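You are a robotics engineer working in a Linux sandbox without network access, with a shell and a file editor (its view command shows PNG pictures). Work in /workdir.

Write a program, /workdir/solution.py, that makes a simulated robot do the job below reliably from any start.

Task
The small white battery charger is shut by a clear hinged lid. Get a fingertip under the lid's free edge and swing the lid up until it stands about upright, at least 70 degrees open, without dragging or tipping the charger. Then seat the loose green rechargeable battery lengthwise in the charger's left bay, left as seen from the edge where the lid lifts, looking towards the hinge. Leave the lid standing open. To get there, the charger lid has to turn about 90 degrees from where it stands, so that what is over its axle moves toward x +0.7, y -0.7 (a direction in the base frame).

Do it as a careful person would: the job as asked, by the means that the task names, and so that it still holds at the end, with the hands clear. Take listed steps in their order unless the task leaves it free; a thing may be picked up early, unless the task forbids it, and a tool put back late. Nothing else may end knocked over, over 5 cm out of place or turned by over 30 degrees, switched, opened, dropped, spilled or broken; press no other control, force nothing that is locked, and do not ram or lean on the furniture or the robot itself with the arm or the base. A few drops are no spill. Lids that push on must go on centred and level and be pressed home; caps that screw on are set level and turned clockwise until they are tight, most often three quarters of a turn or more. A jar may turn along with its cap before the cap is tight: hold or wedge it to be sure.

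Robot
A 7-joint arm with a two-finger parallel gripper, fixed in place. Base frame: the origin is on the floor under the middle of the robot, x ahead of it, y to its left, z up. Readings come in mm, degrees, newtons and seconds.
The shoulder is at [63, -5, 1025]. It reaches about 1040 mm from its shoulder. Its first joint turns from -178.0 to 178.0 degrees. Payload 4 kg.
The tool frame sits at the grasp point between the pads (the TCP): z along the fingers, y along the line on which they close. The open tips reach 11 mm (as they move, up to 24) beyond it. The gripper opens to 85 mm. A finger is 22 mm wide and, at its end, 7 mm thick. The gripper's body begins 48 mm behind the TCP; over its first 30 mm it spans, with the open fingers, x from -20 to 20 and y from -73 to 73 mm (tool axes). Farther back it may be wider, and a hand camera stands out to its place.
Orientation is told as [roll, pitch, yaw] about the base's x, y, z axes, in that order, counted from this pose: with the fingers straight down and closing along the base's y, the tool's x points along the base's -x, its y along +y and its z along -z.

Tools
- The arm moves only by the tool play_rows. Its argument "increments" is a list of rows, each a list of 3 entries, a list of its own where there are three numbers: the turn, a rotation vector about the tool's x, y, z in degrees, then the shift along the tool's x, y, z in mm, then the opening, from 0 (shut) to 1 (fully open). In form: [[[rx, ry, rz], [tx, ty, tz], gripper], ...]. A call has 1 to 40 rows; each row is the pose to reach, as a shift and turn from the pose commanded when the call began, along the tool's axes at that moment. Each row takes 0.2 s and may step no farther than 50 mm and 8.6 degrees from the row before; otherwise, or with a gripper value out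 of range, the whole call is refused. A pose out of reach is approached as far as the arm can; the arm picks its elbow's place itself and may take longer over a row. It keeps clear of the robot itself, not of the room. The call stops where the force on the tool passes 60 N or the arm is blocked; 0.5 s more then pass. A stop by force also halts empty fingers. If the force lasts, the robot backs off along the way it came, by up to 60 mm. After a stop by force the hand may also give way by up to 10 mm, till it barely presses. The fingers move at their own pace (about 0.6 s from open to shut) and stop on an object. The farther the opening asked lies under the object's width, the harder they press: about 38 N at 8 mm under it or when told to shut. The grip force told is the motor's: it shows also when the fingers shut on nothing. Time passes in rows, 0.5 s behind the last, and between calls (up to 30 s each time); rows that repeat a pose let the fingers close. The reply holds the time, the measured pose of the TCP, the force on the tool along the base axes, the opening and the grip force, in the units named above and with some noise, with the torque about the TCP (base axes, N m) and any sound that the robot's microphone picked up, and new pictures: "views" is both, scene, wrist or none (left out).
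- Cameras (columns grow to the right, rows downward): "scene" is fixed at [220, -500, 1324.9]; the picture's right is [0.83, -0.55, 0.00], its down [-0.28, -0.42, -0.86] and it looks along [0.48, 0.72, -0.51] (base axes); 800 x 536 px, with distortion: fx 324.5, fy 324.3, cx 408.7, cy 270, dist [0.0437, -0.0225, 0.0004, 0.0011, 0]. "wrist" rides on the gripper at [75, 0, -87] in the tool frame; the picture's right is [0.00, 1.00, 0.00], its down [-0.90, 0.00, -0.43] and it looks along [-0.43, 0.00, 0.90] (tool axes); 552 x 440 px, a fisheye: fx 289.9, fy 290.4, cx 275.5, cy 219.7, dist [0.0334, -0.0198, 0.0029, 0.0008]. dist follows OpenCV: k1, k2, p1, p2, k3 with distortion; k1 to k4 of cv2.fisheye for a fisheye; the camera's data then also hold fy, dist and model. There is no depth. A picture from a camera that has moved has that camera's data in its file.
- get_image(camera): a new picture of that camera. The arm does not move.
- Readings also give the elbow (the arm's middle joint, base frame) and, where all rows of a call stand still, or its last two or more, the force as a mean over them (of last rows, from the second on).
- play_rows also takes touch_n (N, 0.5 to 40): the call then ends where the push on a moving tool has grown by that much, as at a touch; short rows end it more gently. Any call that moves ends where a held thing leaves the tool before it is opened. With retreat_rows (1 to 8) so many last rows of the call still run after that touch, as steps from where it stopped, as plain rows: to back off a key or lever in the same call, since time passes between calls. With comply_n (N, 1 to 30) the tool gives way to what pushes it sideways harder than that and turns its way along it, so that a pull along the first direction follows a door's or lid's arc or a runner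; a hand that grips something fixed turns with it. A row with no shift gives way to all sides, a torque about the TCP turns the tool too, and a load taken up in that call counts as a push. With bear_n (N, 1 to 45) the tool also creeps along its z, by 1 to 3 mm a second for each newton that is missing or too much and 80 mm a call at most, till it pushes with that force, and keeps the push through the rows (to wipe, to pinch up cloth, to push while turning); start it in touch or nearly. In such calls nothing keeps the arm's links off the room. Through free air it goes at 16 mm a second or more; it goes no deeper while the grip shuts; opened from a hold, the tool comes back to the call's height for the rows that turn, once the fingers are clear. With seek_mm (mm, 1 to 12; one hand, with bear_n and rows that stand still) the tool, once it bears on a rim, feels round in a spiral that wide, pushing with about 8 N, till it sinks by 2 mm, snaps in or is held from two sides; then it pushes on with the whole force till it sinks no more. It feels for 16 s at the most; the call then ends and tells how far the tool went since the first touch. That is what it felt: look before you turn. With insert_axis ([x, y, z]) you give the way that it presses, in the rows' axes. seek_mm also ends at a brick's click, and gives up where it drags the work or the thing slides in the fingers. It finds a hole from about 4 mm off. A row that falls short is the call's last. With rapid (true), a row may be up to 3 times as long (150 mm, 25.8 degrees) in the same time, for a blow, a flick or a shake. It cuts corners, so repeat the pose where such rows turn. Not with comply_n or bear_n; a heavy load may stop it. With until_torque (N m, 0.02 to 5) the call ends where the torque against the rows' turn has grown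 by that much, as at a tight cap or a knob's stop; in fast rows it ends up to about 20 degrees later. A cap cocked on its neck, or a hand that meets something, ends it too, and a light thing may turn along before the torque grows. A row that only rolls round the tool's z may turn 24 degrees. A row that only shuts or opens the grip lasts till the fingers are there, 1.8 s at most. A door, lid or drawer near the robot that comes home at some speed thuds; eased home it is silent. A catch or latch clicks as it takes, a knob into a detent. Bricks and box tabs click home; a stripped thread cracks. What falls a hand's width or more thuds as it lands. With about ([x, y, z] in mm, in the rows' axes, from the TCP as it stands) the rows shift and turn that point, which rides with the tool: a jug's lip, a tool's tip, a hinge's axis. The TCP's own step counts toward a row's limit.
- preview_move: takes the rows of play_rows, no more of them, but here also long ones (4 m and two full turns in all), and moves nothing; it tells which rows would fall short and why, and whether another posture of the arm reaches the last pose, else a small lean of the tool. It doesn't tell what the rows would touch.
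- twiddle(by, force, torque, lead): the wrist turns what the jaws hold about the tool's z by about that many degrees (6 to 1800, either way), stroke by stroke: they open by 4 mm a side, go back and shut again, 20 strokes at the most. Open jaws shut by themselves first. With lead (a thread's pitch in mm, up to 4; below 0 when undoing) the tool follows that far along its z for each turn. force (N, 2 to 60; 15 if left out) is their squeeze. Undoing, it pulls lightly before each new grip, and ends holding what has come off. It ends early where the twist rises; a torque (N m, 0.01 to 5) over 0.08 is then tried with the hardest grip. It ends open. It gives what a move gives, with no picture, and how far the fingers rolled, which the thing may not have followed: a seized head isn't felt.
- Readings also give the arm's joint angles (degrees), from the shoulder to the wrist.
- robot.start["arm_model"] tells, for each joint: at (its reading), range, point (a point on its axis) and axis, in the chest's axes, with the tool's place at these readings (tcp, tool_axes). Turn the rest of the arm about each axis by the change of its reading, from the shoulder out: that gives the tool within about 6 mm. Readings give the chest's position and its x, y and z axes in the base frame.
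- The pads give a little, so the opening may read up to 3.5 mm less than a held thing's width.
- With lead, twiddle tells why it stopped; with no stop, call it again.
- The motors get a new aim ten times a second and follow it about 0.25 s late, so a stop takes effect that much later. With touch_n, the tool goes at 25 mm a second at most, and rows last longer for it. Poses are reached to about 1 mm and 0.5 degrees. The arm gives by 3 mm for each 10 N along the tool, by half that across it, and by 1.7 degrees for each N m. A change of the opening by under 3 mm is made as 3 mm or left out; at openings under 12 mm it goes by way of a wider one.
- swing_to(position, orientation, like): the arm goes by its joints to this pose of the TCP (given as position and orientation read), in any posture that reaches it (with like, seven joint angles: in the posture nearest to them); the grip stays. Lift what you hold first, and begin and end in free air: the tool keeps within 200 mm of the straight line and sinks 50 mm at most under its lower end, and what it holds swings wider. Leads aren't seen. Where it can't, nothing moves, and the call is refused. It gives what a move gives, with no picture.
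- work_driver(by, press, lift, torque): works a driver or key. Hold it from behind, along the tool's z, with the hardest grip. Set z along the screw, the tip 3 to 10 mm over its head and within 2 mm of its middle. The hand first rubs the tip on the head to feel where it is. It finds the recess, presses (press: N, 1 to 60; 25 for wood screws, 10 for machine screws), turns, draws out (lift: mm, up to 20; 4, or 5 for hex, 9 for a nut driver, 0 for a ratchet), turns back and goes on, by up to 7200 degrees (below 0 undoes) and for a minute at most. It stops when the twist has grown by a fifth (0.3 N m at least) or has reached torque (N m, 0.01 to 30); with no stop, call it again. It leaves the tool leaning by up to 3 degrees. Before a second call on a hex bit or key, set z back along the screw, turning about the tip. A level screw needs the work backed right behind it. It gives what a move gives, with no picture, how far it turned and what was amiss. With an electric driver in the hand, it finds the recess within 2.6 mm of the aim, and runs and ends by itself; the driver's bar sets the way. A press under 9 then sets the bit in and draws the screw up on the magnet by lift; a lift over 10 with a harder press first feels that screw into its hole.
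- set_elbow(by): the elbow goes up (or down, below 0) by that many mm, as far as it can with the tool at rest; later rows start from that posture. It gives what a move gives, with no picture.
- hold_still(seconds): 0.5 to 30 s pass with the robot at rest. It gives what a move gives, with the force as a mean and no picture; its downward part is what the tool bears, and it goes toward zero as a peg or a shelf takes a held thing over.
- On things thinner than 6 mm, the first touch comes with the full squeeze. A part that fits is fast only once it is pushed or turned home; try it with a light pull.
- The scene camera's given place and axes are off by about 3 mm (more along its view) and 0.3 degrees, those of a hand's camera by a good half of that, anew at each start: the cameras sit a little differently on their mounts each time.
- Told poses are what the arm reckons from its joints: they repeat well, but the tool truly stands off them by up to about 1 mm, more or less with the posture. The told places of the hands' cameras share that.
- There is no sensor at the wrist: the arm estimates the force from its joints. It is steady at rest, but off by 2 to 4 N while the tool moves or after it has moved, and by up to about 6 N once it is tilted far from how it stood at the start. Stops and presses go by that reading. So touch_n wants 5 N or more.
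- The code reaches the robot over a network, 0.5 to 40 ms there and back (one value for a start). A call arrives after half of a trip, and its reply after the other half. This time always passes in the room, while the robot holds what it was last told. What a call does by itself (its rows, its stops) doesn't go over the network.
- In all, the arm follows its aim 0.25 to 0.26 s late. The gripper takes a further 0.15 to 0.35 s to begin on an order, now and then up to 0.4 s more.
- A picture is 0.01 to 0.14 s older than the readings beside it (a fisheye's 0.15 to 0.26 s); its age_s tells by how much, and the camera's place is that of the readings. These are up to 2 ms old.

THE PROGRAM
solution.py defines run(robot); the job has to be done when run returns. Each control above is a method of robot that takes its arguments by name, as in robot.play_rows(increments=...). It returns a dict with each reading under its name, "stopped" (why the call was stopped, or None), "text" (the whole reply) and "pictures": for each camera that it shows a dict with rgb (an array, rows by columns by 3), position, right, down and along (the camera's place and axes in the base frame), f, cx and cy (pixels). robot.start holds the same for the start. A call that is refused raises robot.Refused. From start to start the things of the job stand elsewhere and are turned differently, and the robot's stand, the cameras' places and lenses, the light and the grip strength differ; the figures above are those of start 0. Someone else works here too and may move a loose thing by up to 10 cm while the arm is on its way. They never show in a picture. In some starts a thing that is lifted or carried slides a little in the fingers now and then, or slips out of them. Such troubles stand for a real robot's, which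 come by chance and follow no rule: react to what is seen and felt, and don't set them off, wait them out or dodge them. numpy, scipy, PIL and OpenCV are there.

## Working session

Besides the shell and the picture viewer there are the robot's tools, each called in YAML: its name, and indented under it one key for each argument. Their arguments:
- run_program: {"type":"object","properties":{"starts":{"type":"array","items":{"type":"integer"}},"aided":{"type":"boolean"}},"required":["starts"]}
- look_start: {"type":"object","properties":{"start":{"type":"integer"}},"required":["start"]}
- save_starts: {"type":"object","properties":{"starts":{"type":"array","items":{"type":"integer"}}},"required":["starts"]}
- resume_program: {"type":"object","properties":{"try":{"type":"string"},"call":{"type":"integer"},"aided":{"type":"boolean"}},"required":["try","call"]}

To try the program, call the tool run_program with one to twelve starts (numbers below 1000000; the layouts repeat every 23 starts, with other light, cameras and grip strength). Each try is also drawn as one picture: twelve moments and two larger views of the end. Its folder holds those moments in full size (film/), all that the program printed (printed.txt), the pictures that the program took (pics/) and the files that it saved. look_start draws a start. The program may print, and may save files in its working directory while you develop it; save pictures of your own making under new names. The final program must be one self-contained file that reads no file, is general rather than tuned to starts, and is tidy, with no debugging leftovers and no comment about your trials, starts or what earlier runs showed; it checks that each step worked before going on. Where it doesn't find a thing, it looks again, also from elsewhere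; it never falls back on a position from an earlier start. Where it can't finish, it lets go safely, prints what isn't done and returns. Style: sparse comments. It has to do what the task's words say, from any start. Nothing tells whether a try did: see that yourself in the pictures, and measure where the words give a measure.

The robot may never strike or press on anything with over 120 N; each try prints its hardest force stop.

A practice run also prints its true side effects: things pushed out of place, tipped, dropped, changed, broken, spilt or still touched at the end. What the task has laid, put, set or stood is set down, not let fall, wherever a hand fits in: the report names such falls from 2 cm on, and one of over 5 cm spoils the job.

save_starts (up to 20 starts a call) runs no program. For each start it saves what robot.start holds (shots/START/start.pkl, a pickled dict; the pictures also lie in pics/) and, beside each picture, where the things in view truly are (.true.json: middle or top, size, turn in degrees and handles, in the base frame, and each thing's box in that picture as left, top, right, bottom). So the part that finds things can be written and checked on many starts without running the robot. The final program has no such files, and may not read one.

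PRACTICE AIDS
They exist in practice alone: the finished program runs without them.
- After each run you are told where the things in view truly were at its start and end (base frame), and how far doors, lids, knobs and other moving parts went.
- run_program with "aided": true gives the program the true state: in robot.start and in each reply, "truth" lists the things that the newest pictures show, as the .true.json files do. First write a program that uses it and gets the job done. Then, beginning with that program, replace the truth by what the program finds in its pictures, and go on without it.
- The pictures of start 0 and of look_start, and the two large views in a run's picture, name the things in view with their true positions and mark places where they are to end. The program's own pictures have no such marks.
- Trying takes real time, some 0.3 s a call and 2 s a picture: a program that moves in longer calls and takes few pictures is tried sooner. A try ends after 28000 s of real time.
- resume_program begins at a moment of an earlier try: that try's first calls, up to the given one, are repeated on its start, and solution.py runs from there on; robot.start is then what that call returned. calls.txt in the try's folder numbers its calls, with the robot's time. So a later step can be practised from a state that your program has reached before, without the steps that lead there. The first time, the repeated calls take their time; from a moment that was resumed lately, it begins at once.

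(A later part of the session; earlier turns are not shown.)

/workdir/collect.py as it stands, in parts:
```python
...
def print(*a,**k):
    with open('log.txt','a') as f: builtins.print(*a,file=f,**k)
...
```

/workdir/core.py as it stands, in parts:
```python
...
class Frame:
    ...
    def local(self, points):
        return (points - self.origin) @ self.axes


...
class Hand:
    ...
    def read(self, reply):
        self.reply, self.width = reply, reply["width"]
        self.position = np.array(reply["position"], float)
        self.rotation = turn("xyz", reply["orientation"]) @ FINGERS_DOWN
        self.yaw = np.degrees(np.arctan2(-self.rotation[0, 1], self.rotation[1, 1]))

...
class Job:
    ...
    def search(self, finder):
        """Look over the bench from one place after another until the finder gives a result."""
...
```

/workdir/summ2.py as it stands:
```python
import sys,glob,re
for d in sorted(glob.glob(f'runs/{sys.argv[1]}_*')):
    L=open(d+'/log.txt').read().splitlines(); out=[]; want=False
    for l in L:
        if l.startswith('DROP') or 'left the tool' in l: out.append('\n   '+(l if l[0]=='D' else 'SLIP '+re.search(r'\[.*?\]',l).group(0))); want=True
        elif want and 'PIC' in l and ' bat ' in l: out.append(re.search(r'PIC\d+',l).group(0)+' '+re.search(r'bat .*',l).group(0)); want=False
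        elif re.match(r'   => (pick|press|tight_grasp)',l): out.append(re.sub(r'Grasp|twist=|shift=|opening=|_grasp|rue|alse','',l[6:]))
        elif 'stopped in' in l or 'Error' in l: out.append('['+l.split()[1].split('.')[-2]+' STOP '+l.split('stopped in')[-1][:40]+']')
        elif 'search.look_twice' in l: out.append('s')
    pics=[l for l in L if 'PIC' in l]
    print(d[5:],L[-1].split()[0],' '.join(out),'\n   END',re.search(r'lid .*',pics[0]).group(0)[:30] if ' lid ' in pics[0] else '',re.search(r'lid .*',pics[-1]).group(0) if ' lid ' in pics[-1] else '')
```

run_program:
  starts: [215,217,218,219,220,221]
  aided: true

```text
start 215: the program ran to its end; ended at 312 s after 182 calls; force stops 0; side effects: nimh on the floor; picture: runs/028_start215/film.png
truly, at the start (base frame, mm): charger lid middle [650.0, -162.0, 772.0], turned to -0.0 degrees (shut 0.0, open 105.0); rechargeable battery middle [512.0, 50.0, 747.0], turned -111.0 degrees; first charger bay top [663.0, -150.0, 754.0], turned -135.0 degrees
truly, at the end (base frame, mm): charger lid middle [679.0, -191.0, 808.0], turned to 96.5 degrees (shut 0.0, open 105.0); rechargeable battery middle [329.0, -181.0, 7.0], turned 113.0 degrees; first charger bay top [663.0, -150.0, 754.0], turned -135.0 degrees; long socket rail switch middle [570.0, -273.0, 784.0], turned to 12.0 degrees (shut -12.0, open 12.0); charger plug middle [624.0, -327.0, 791.0], turned -135.0 degrees; charger cord middle [658.0, -280.0, 793.0]; fan plug middle [689.0, -392.0, 791.0], turned -135.0 degrees; fan cord middle [738.0, -392.0, 811.0]; battery charger middle [647.0, -159.0, 754.0], turned -135.0 degrees; station plug middle [754.0, -457.0, 791.0], turned -135.0 degrees; fume fan middle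 [796.0, -349.0, 805.0], turned -170.0 degrees; soldering iron middle [806.0, -226.0, 776.0], turned -45.0 degrees; iron rest middle [807.0, -227.0, 761.0], turned -135.0 degrees; iron cord middle [819.0, -147.0, 748.0]; supply plug middle [819.0, -522.0, 791.0], turned -135.0 degrees; station cord middle [871.0, -408.0, 777.0]
truly, parts that move: charger lid turns from 0 (shut) to 105 (open) degrees: -0 at the start, -0 to 96.5 on the way, 96.5 at the end; long socket rail switch turns from -12 (shut) to 12 (open) degrees: 12 at the start, 12 to 12 on the way, 12 at the end; test wheel turns from 0 (shut) to 360 (open) degrees: -0 at the start, -0 to -0 on the way, -0 at the end; fan switch turns from -12 (shut) to 12 (open) degrees: -12 at the start, -12 to -12 on the way, -12 at the end; fan rotor turns from 0 (shut) to 360 (open) degrees: -0 at the start, -0 to -0 on the way, -0 at the end; sprung charger contact slides from 0 (shut) to 3 (open) mm: -0 at the start, -0 to -0 on the way, -0 at the end; tester plunger slides from 0 (shut) to 8 (open) mm: -0 at the start, -0 to -0 on the way, -0 at the end
Stopped: the battery was not found. Not done: seat the battery in the left bay.

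start 217: the program ran to its end; ended at 485 s after 235 calls; force stops 0; side effects: none; picture: runs/028_start217/film.png
truly, at the start (base frame, mm): charger lid middle [721.0, -91.0, 772.0], turned to -0.0 degrees (shut 0.0, open 105.0); rechargeable battery middle [681.0, 94.0, 747.0], turned 37.0 degrees; first charger bay top [734.0, -79.0, 754.0], turned -135.0 degrees; long socket rail switch middle [641.0, -203.0, 784.0], turned to 12.0 degrees (shut -12.0, open 12.0); charger plug middle [694.0, -256.0, 791.0], turned -135.0 degrees; charger cord middle [729.0, -210.0, 793.0]; fan plug middle [759.0, -321.0, 791.0], turned -135.0 degrees; fan cord middle [809.0, -321.0, 811.0]; battery charger middle [718.0, -88.0, 754.0], turned -135.0 degrees
truly, at the end (base frame, mm): charger lid middle [751.0, -122.0, 808.0], turned to 97.0 degrees (shut 0.0, open 105.0); rechargeable battery middle [735.0, -80.0, 761.0], turned -46.0 degrees; first charger bay top [736.0, -80.0, 754.0], turned -136.0 degrees; battery charger middle [719.0, -89.0, 754.0], turned -136.0 degrees; charger cord middle [729.0, -210.0, 793.0]; soldering iron middle [877.0, -155.0, 776.0], turned -45.0 degrees; long socket rail switch middle [641.0, -203.0, 784.0], turned to 12.0 degrees (shut -12.0, open 12.0); charger plug middle [694.0, -256.0, 791.0], turned -135.0 degrees; iron cord middle [890.0, -76.0, 748.0]; alkaline battery middle [850.0, 65.0, 751.0], turned -45.0 degrees; iron rest middle [878.0, -156.0, 761.0], turned -135.0 degrees; alkaline battery middle [873.0, 80.0, 751.0], turned -45.0 degrees; fan rotor middle [867.0, -275.0, 820.0], turned to -0.0 degrees (shut 0.0, open 360.0); fan switch middle [833.0, -248.0, 755.0], turned to -12.0 degrees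 (shut -12.0, open 12.0); fume fan middle [867.0, -278.0, 805.0], turned -170.0 degrees; blue battery tray middle [888.0, 103.0, 751.0], turned -135.0 degrees
truly, parts that move: charger lid turns from 0 (shut) to 105 (open) degrees: -0 at the start, -0 to 97 on the way, 97 at the end; long socket rail switch turns from -12 (shut) to 12 (open) degrees: 12 at the start, 12 to 12 on the way, 12 at the end; fan switch turns from -12 (shut) to 12 (open) degrees: -12 at the start, -12 to -12 on the way, -12 at the end; fan rotor turns from 0 (shut) to 360 (open) degrees: -0 at the start, -0 to -0 on the way, -0 at the end; sprung charger contact slides from 0 (shut) to 3 (open) mm: -0 at the start, -0 to 1.2 on the way, -0 at the end; test wheel turns from 0 (shut) to 360 (open) degrees: -0 at the start, -0 to -0 on the way, -0 at the end
The battery was not picked up; looking for it again.
The battery slipped out of the fingers.
The battery was not picked up; looking for it again.
Done: the battery is seated and the lid stands 97 degrees open.

start 218: the program ran to its end; ended at 342 s after 188 calls; force stops 0; side effects: none; picture: runs/028_start218/film.png
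truly, at the start (base frame, mm): charger lid middle [685.0, -56.0, 772.0], turned to -0.0 degrees (shut 0.0, open 105.0); rechargeable battery middle [694.0, 141.0, 747.0], turned -120.0 degrees; first charger bay top [699.0, -44.0, 754.0], turned -135.0 degrees
truly, at the end (base frame, mm): charger lid middle [715.0, -85.0, 808.0], turned to 96.3 degrees (shut 0.0, open 105.0); rechargeable battery middle [699.0, -44.0, 761.0], turned -45.0 degrees; first charger bay top [699.0, -44.0, 754.0], turned -135.0 degrees; battery charger middle [683.0, -53.0, 754.0], turned -135.0 degrees; charger cord middle [694.0, -174.0, 793.0]; soldering iron middle [841.0, -120.0, 776.0], turned -45.0 degrees; long socket rail switch middle [606.0, -167.0, 784.0], turned to 12.0 degrees (shut -12.0, open 12.0); charger plug middle [659.0, -220.0, 791.0], turned -135.0 degrees; iron cord middle [854.0, -41.0, 748.0]; alkaline battery middle [814.0, 100.0, 751.0], turned -45.0 degrees; iron rest middle [843.0, -121.0, 761.0], turned -135.0 degrees; alkaline battery middle [837.0, 115.0, 751.0], turned -45.0 degrees; fan rotor middle [831.0, -239.0, 820.0], turned to -0.0 degrees (shut 0.0, open 360.0); fan switch middle [798.0, -213.0, 755.0], turned to -12.0 degrees (shut -12.0, open 12.0); fume fan middle [832.0, -243.0, 805.0], turned -170.0 degrees; blue battery tray middle [852.0, 138.0, 751.0], turned -135.0 degrees
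truly, parts that move: charger lid turns from 0 (shut) to 105 (open) degrees: -0 at the start, -0 to 96.4 on the way, 96.3 at the end; long socket rail switch turns from -12 (shut) to 12 (open) degrees: 12 at the start, 12 to 12 on the way, 12 at the end; fan rotor turns from 0 (shut) to 360 (open) degrees: -0 at the start, -0 to -0 on the way, -0 at the end; fan switch turns from -12 (shut) to 12 (open) degrees: -12 at the start, -12 to -12 on the way, -12 at the end; sprung charger contact slides from 0 (shut) to 3 (open) mm: -0 at the start, -0 to 1.2 on the way, -0 at the end; test wheel turns from 0 (shut) to 360 (open) degrees: -0 at the start, -0 to -0 on the way, -0 at the end; tester plunger slides from 0 (shut) to 8 (open) mm: -0 at the start, -0 to -0 on the way, -0 at the end
The battery slipped out of the fingers.
The battery slipped out of the fingers.
Done: the battery is seated and the lid stands 96 degrees open.

start 219: the program ran to its end; ended at 384 s after 209 calls; force stops 0; side effects: none; picture: runs/028_start219/film.png
truly, at the start (base frame, mm): charger lid middle [685.0, -127.0, 772.0], turned to -0.0 degrees (shut 0.0, open 105.0); rechargeable battery middle [577.0, 103.0, 747.0], turned -33.0 degrees; first charger bay top [699.0, -114.0, 754.0], turned -135.0 degrees; battery charger middle [682.0, -124.0, 754.0], turned -135.0 degrees
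truly, at the end (base frame, mm): charger lid middle [715.0, -156.0, 808.0], turned to 97.1 degrees (shut 0.0, open 105.0); rechargeable battery middle [699.0, -115.0, 761.0], turned -45.0 degrees; first charger bay top [699.0, -114.0, 754.0], turned -135.0 degrees; battery charger middle [683.0, -124.0, 754.0], turned -135.0 degrees; charger cord middle [694.0, -245.0, 793.0]; soldering iron middle [841.0, -190.0, 776.0], turned -45.0 degrees; long socket rail switch middle [606.0, -238.0, 784.0], turned to 12.0 degrees (shut -12.0, open 12.0); charger plug middle [659.0, -291.0, 791.0], turned -135.0 degrees; iron cord middle [854.0, -112.0, 748.0]; alkaline battery middle [814.0, 29.0, 751.0], turned -45.0 degrees; iron rest middle [843.0, -192.0, 761.0], turned -135.0 degrees; alkaline battery middle [837.0, 44.0, 751.0], turned -45.0 degrees; fan rotor middle [831.0, -310.0, 820.0], turned to -0.0 degrees (shut 0.0, open 360.0); fan switch middle [798.0, -283.0, 755.0], turned to -12.0 degrees (shut -12.0, open 12.0); fume fan middle [832.0, -314.0, 805.0], turned -170.0 degrees; blue battery tray middle [852.0, 67.0, 751.0], turned -135.0 degrees
truly, parts that move: charger lid turns from 0 (shut) to 105 (open) degrees: -0 at the start, -0 to 97.1 on the way, 97.1 at the end; long socket rail switch turns from -12 (shut) to 12 (open) degrees: 12 at the start, 12 to 12 on the way, 12 at the end; fan switch turns from -12 (shut) to 12 (open) degrees: -12 at the start, -12 to -12 on the way, -12 at the end; fan rotor turns from 0 (shut) to 360 (open) degrees: -0 at the start, -0 to -0 on the way, -0 at the end; test wheel turns from 0 (shut) to 360 (open) degrees: -0 at the start, -0 to -0 on the way, -0 at the end; sprung charger contact slides from 0 (shut) to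 3 (open) mm: -0 at the start, -0 to 1.1 on the way, -0 at the end
Done: the battery is seated and the lid stands 98 degrees open.

start 220: the program ran to its end; ended at 456 s after 255 calls; force stops 0; side effects: none; picture: runs/028_start220/film.png
truly, at the start (base frame, mm): charger lid middle [650.0, -91.0, 772.0], turned to -0.0 degrees (shut 0.0, open 105.0); rechargeable battery middle [558.0, 159.0, 747.0], turned -104.0 degrees; first charger bay top [663.0, -79.0, 754.0], turned -135.0 degrees; battery charger middle [647.0, -88.0, 754.0], turned -135.0 degrees; long socket rail switch middle [570.0, -203.0, 784.0], turned to 12.0 degrees (shut -12.0, open 12.0); charger cord middle [658.0, -210.0, 793.0]; charger plug middle [624.0, -256.0, 791.0], turned -135.0 degrees; alkaline battery middle [779.0, 65.0, 751.0], turned -45.0 degrees; alkaline battery middle [802.0, 79.0, 751.0], turned -45.0 degrees; soldering iron middle [806.0, -155.0, 776.0], turned -45.0 degrees; blue battery tray middle [817.0, 103.0, 751.0], turned -135.0 degrees
truly, at the end (base frame, mm): charger lid middle [679.0, -121.0, 808.0], turned to 96.8 degrees (shut 0.0, open 105.0); rechargeable battery middle [663.0, -80.0, 761.0], turned -45.0 degrees; first charger bay top [663.0, -79.0, 754.0], turned -135.0 degrees; battery charger middle [647.0, -89.0, 754.0], turned -135.0 degrees; charger cord middle [658.0, -210.0, 793.0]; soldering iron middle [806.0, -155.0, 776.0], turned -45.0 degrees; long socket rail switch middle [570.0, -203.0, 784.0], turned to 12.0 degrees (shut -12.0, open 12.0); charger plug middle [624.0, -256.0, 791.0], turned -135.0 degrees; iron cord middle [819.0, -76.0, 748.0]; alkaline battery middle [779.0, 65.0, 751.0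], turned -45.0 degrees; iron rest middle [807.0, -156.0, 761.0], turned -135.0 degrees; alkaline battery middle [802.0, 79.0, 751.0], turned -45.0 degrees; fan rotor middle [796.0, -275.0, 820.0], turned to -0.0 degrees (shut 0.0, open 360.0); fan switch middle [763.0, -248.0, 755.0], turned to -12.0 degrees (shut -12.0, open 12.0); fume fan middle [796.0, -278.0, 805.0], turned -170.0 degrees; blue battery tray middle [817.0, 103.0, 751.0], turned -135.0 degrees
truly, parts that move: charger lid turns from 0 (shut) to 105 (open) degrees: -0 at the start, -0 to 96.8 on the way, 96.8 at the end; long socket rail switch turns from -12 (shut) to 12 (open) degrees: 12 at the start, 12 to 12 on the way, 12 at the end; fan rotor turns from 0 (shut) to 360 (open) degrees: -0 at the start, -0 to -0 on the way, -0 at the end; fan switch turns from -12 (shut) to 12 (open) degrees: -12 at the start, -12 to -12 on the way, -12 at the end; sprung charger contact slides from 0 (shut) to 3 (open) mm: -0 at the start, -0 to 1.2 on the way, -0 at the end; test wheel turns from 0 (shut) to 360 (open) degrees: -0 at the start, -0 to -0 on the way, -0 at the end
The battery was not picked up; looking for it again.
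The battery slipped out of the fingers.
The battery slipped out of the fingers.
The battery slipped out of the fingers.
The battery slipped out of the fingers.
The battery slipped out of the fingers.
Done: the battery is seated and the lid stands 96 degrees open.

start 221: the program ran to its end; ended at 442 s after 238 calls; force stops 0; side effects: none; picture: runs/028_start221/film.png
truly, at the start (base frame, mm): charger lid middle [685.0, -56.0, 772.0], turned to -0.0 degrees (shut 0.0, open 105.0); rechargeable battery middle [612.0, 230.0, 747.0], turned -111.0 degrees; first charger bay top [699.0, -44.0, 754.0], turned -135.0 degrees; long socket rail switch middle [606.0, -167.0, 784.0], turned to 12.0 degrees (shut -12.0, open 12.0); charger plug middle [659.0, -220.0, 791.0], turned -135.0 degrees; fan plug middle [724.0, -286.0, 791.0], turned -135.0 degrees; charger cord middle [694.0, -174.0, 793.0]; fan cord middle [774.0, -286.0, 811.0]; station plug middle [789.0, -351.0, 791.0], turned -135.0 degrees
truly, at the end (base frame, mm): charger lid middle [715.0, -85.0, 808.0], turned to 96.9 degrees (shut 0.0, open 105.0); rechargeable battery middle [700.0, -44.0, 761.0], turned -46.0 degrees; first charger bay top [700.0, -43.0, 754.0], turned -136.0 degrees; battery charger middle [683.0, -53.0, 754.0], turned -136.0 degrees; charger cord middle [694.0, -174.0, 793.0]; soldering iron middle [841.0, -120.0, 776.0], turned -45.0 degrees; long socket rail switch middle [606.0, -167.0, 784.0], turned to 12.0 degrees (shut -12.0, open 12.0); charger plug middle [659.0, -220.0, 791.0], turned -135.0 degrees; iron cord middle [854.0, -41.0, 748.0]; alkaline battery middle [814.0, 100.0, 751.0], turned -45.0 degrees; iron rest middle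 [843.0, -121.0, 761.0], turned -135.0 degrees; alkaline battery middle [837.0, 115.0, 751.0], turned -45.0 degrees; fan rotor middle [831.0, -239.0, 820.0], turned to -0.0 degrees (shut 0.0, open 360.0); fan switch middle [798.0, -213.0, 755.0], turned to -12.0 degrees (shut -12.0, open 12.0); fume fan middle [832.0, -243.0, 805.0], turned -170.0 degrees; blue battery tray middle [852.0, 138.0, 751.0], turned -135.0 degrees
truly, parts that move: charger lid turns from 0 (shut) to 105 (open) degrees: -0 at the start, -0 to 96.9 on the way, 96.9 at the end; long socket rail switch turns from -12 (shut) to 12 (open) degrees: 12 at the start, 12 to 12 on the way, 12 at the end; fan rotor turns from 0 (shut) to 360 (open) degrees: -0 at the start, -0 to -0 on the way, -0 at the end; fan switch turns from -12 (shut) to 12 (open) degrees: -12 at the start, -12 to -12 on the way, -12 at the end; sprung charger contact slides from 0 (shut) to 3 (open) mm: -0 at the start, -0 to 1.2 on the way, -0 at the end; test wheel turns from 0 (shut) to 360 (open) degrees: -0 at the start, -0 to -0 on the way, -0 at the end; tester plunger slides from 0 (shut) to 8 (open) mm: -0 at the start, -0 to -0 on the way, -0 at the end
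Done: the battery is seated and the lid stands 97 degrees open.
```

```bash
cd /workdir && python3 summ2.py 028
```

```text
028_start215 312 s s s s pick T 
   DROP at -27 PIC18 bat [-209.3 -240.4 -733. ] yaw 113.0 tilt 129 s s s s s s s s s s s s s s s s s s s s s s s s s s s s s s s s s s s s s s s s s s s s s s s s s s s s s s s s 
   END lid -0.0 piv [676.0, -188.0] b lid 96.5 piv [676.0, -188.0] bat [-209.3 -240.4 -733. ] yaw 113.0 tilt 129
028_start217 485 s s s s pick F pick T 
   SLIP [-173.8   36.7   55.8] PIC21 bat [-180.3   38.9    7. ] yaw 124.0 tilt 167 pick T 
   DROP at -10 PIC28 bat [-11.3  11.3  26. ] yaw -20.0 tilt 167 tight (0, 0) pick T [put_aside STOP  row 18: the force on the tool changed b] pick T 
   DROP at -19 PIC40 bat [-27.6 169.    7. ] yaw -45.0 tilt 155 tight (180, 4) [pick STOP  row 6: the force on the tool changed by] pick F tight (90, 4) pick T [put_aside STOP  row 17: the force on the tool changed b] pick T press T 
   END lid -0.0 piv [747.0, -117.0] b lid 97.0 piv [748.0, -118.0] bat [ 4.9 17.7 21. ] yaw -46.0 tilt 180
028_start218 342 s s s s pick T 
   DROP at -33 PIC18 bat [-35.4   5.7  29. ] yaw -34.0 tilt 0 tight (0, 0) pick T [put_aside STOP  row 18: the force on the tool changed b] pick T 
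   SLIP [-90.5  17.7  67.4] 
   DROP at -18 PIC30 bat [-89.8  19.1   7. ] yaw -45.0 tilt 5 pick T 
   SLIP [-89.5  19.5  56. ] PIC37 bat [-77.1   7.8   7. ] yaw -37.0 tilt 134 pick T [press STOP  row 15: the force on the tool changed b] press T 
   END lid -0.0 piv [711.0, -82.0] ba lid 96.3 piv [711.0, -82.0] bat [ 5.6 18.4 21. ] yaw -45.0 tilt 131
028_start219 384 s s s s pick T 
   DROP at -41 PIC18 bat [-328.8  -72.8    7. ] yaw -123.0 tilt 154 s s s s pick T 
   DROP at -29 PIC31 bat [-23.3  -2.1  29. ] yaw -56.0 tilt 135 tight (0, 0) pick T [put_aside STOP  row 16: the force on the tool changed b] pick T 
   DROP at -39 PIC43 bat [-128.7  -62.2    7. ] yaw -88.0 tilt 142 pick T press T 
   END lid -0.0 piv [711.0, -153.0] b lid 97.1 piv [712.0, -153.0] bat [ 4.9 17.7 21. ] yaw -45.0 tilt 137
028_start220 456 s s s s pick F pick T 
   DROP at 0 PIC21 bat [-5.7 12.7 26. ] yaw -24.0 tilt 109 tight (0, 0) pick T 
   SLIP [-6.3 12.7 73.7] PIC26 bat [-16.3   0.7  28. ] yaw -11.0 tilt 154 tight (0, 0) [pick STOP  row 9: the force on the tool changed by] pick T 
   SLIP [-129.7   17.8   73.3] PIC31 bat [-128.    20.5    7. ] yaw -50.0 tilt 178 pick T 
   SLIP [ 2.8 24.  67.3] 
   DROP at 3 PIC38 bat [-7.1 18.4 29. ] yaw -53.0 tilt 148 tight (0, 0) pick T 
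   SLIP [-5.6 19.6 77.8] PIC43 bat [ 7.8 41.7 27. ] yaw -80.0 tilt 113 tight (0, 4) pick T pick T 
   SLIP [-90.3  17.5  56. ] PIC55 bat [-90.5  17.    7. ] yaw -45.0 tilt 111 pick T press T 
   END lid -0.0 piv [676.0, -117.0] b lid 96.8 piv [676.0, -117.0] bat [ 5.6 17.  21. ] yaw -45.0 tilt 129
028_start221 442 s s s s pick T 
   DROP at -1 PIC18 bat [-5.7 12.7 26. ] yaw -26.0 tilt 23 tight (0, 0) pick T [put_aside STOP  row 17: the force on the tool changed b] pick T 
   DROP at -31 PIC30 bat [-64.4  20.5  19. ] yaw -47.0 tilt 39 tight (0, 0) pick T [put_aside STOP  row 14: the force on the tool changed b] pick T 
   DROP at -11 PIC42 bat [-14.9   7.8  28. ] yaw -4.0 tilt 24 tight (0, 0) [pick STOP  row 8: the force on the tool changed by] pick T [put_aside STOP  row 16: the force on the tool changed b] pick T press T 
   END lid -0.0 piv [711.0, -82.0] ba lid 96.9 piv [712.0, -82.0] bat [ 5.6 18.4 21. ] yaw -46.0 tilt 23
```

```bash
cd /workdir && cat > t15.py <<'E'
import glob,re,numpy as np
rows=[]
for f in sorted(glob.glob('runs/*/log.txt')):
    L=open(f).read().splitlines()
    for i,l in enumerate(L):
        if 'insert.look' in l and ' bat ' in l and '=> fit' in L[i+1]:
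            t=np.array(re.search(r'\[(.*?)\]',l).group(1).split(),float); b=np.array(re.search(r'bat \[(.*?)\]',l).group(1).split(),float)
            loc=np.array(re.search(r'loc \[(.*?)\]',L[i+1]).group(1).split(),float); p=float(re.search(r'pitch (\S+?)\'',L[i+1]).group(1))
            e=re.search(r'\((\d\.\d+)\)',L[i+1])
            rows.append((f[5:-8],t[0],*(b-t),loc[0]-t[0],p,float(e.group(1)) if e else -1))
A=np.array([r[1:] for r in rows]); print(len(A),np.median(A[:,1:],0).round(1))
for r in rows:
    if abs(r[2])>2 or abs(r[4]+19)>1.8 or abs(r[6])>2.2: print(r[0],np.round(r[1:],1))
E
python3 t15.py; cat > t16.py <<'E'
import json,glob,numpy as np,cv2
from core import *
for f in sorted(glob.glob('runs/021_start321/pics/*wrist.json')):
    j=json.load(open(f)); print(f[-14:-11],np.round(Frame([612,-124,740],-45).local(np.array(j['position']))),end='; ')
E
python3 t16.py
```

```text
83 [  0.    0.  -19.1   0.    0.    0.5]
013_start212 [  5.4  -0.5  -1.1 -18.7  -0.2  -2.9   0.8]
025_start11 [-90.2  -0.3   0.2 -19.3   0.   -3.6   1.2]
025_start19 [-89.6  -0.2  -0.9 -22.2  -1.9   2.9   0.5]
025_start19 [  7.1   0.   -0.6 -22.2  -2.1   4.2   0.5]
027_start11 [-90.3   0.5   0.9 -19.6   0.   -3.8   1.2]
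000 [-136. -200.  411.]; 004 [-156.   52.  345.]; 006 [-156.  133.  346.]; 009 [-90. -50. 211.]; 011 [-91.  39. 211.]; 016 [-94.  39. 151.]; 019 [-94.  86. 151.]; 021 [-81.  74. 136.]; 025 [-70.  75. 141.]; 035 [-89. -31. 211.]; 038 [-89.  30. 212.]; 041 [-156.   52.  346.]; 044 [-156.  133.  346.]; 046 [-362.   88.  345.]; 049 [-362.  168.  346.]; 051 [-350.   25.  212.]; 054 [-350.   85.  212.]; 060 [-297.  -16.  148.]; 067 [-349.   27.  212.]; 069 [-348.   85.  212.]; 077 [-254.  -98.  149.]; 083 [-216.   48.  149.]; 085 [-216.   48.  133.]; 091 [-164.   18.  145.]; 094 [-66.  17. 143.]; 104 [-88. -30. 212.]; 107 [-88.  29. 212.]; 110 [-156.   53.  347.]; 112 [-156.  133.  346.]; 115 [-360.   87.  346.]; 117 [-362.  168.  346.]; 119 [-21. -53. 346.]; 121 [-22.  27. 346.]; 124 [-43. -15. 213.]; 126 [-32.  44. 213.]; 128 [-45. -11. 215.]; 130 [-32.  47. 215.]; 133 [-207.    2.  215.]; 135 [-196.   62.  215.]; 140 [-205.   19.  151.]; 144 [-56.  20. 152.]; 149 [-204.   20.  136.]; 155 [-108.   51.  147.]; 157 [-14.  32. 147.]; 166 [-44. -11. 215.]; 168 [-31.  48. 215.]; 178 [-45. -11. 215.]; 180 [-32.  47. 215.]; 
```

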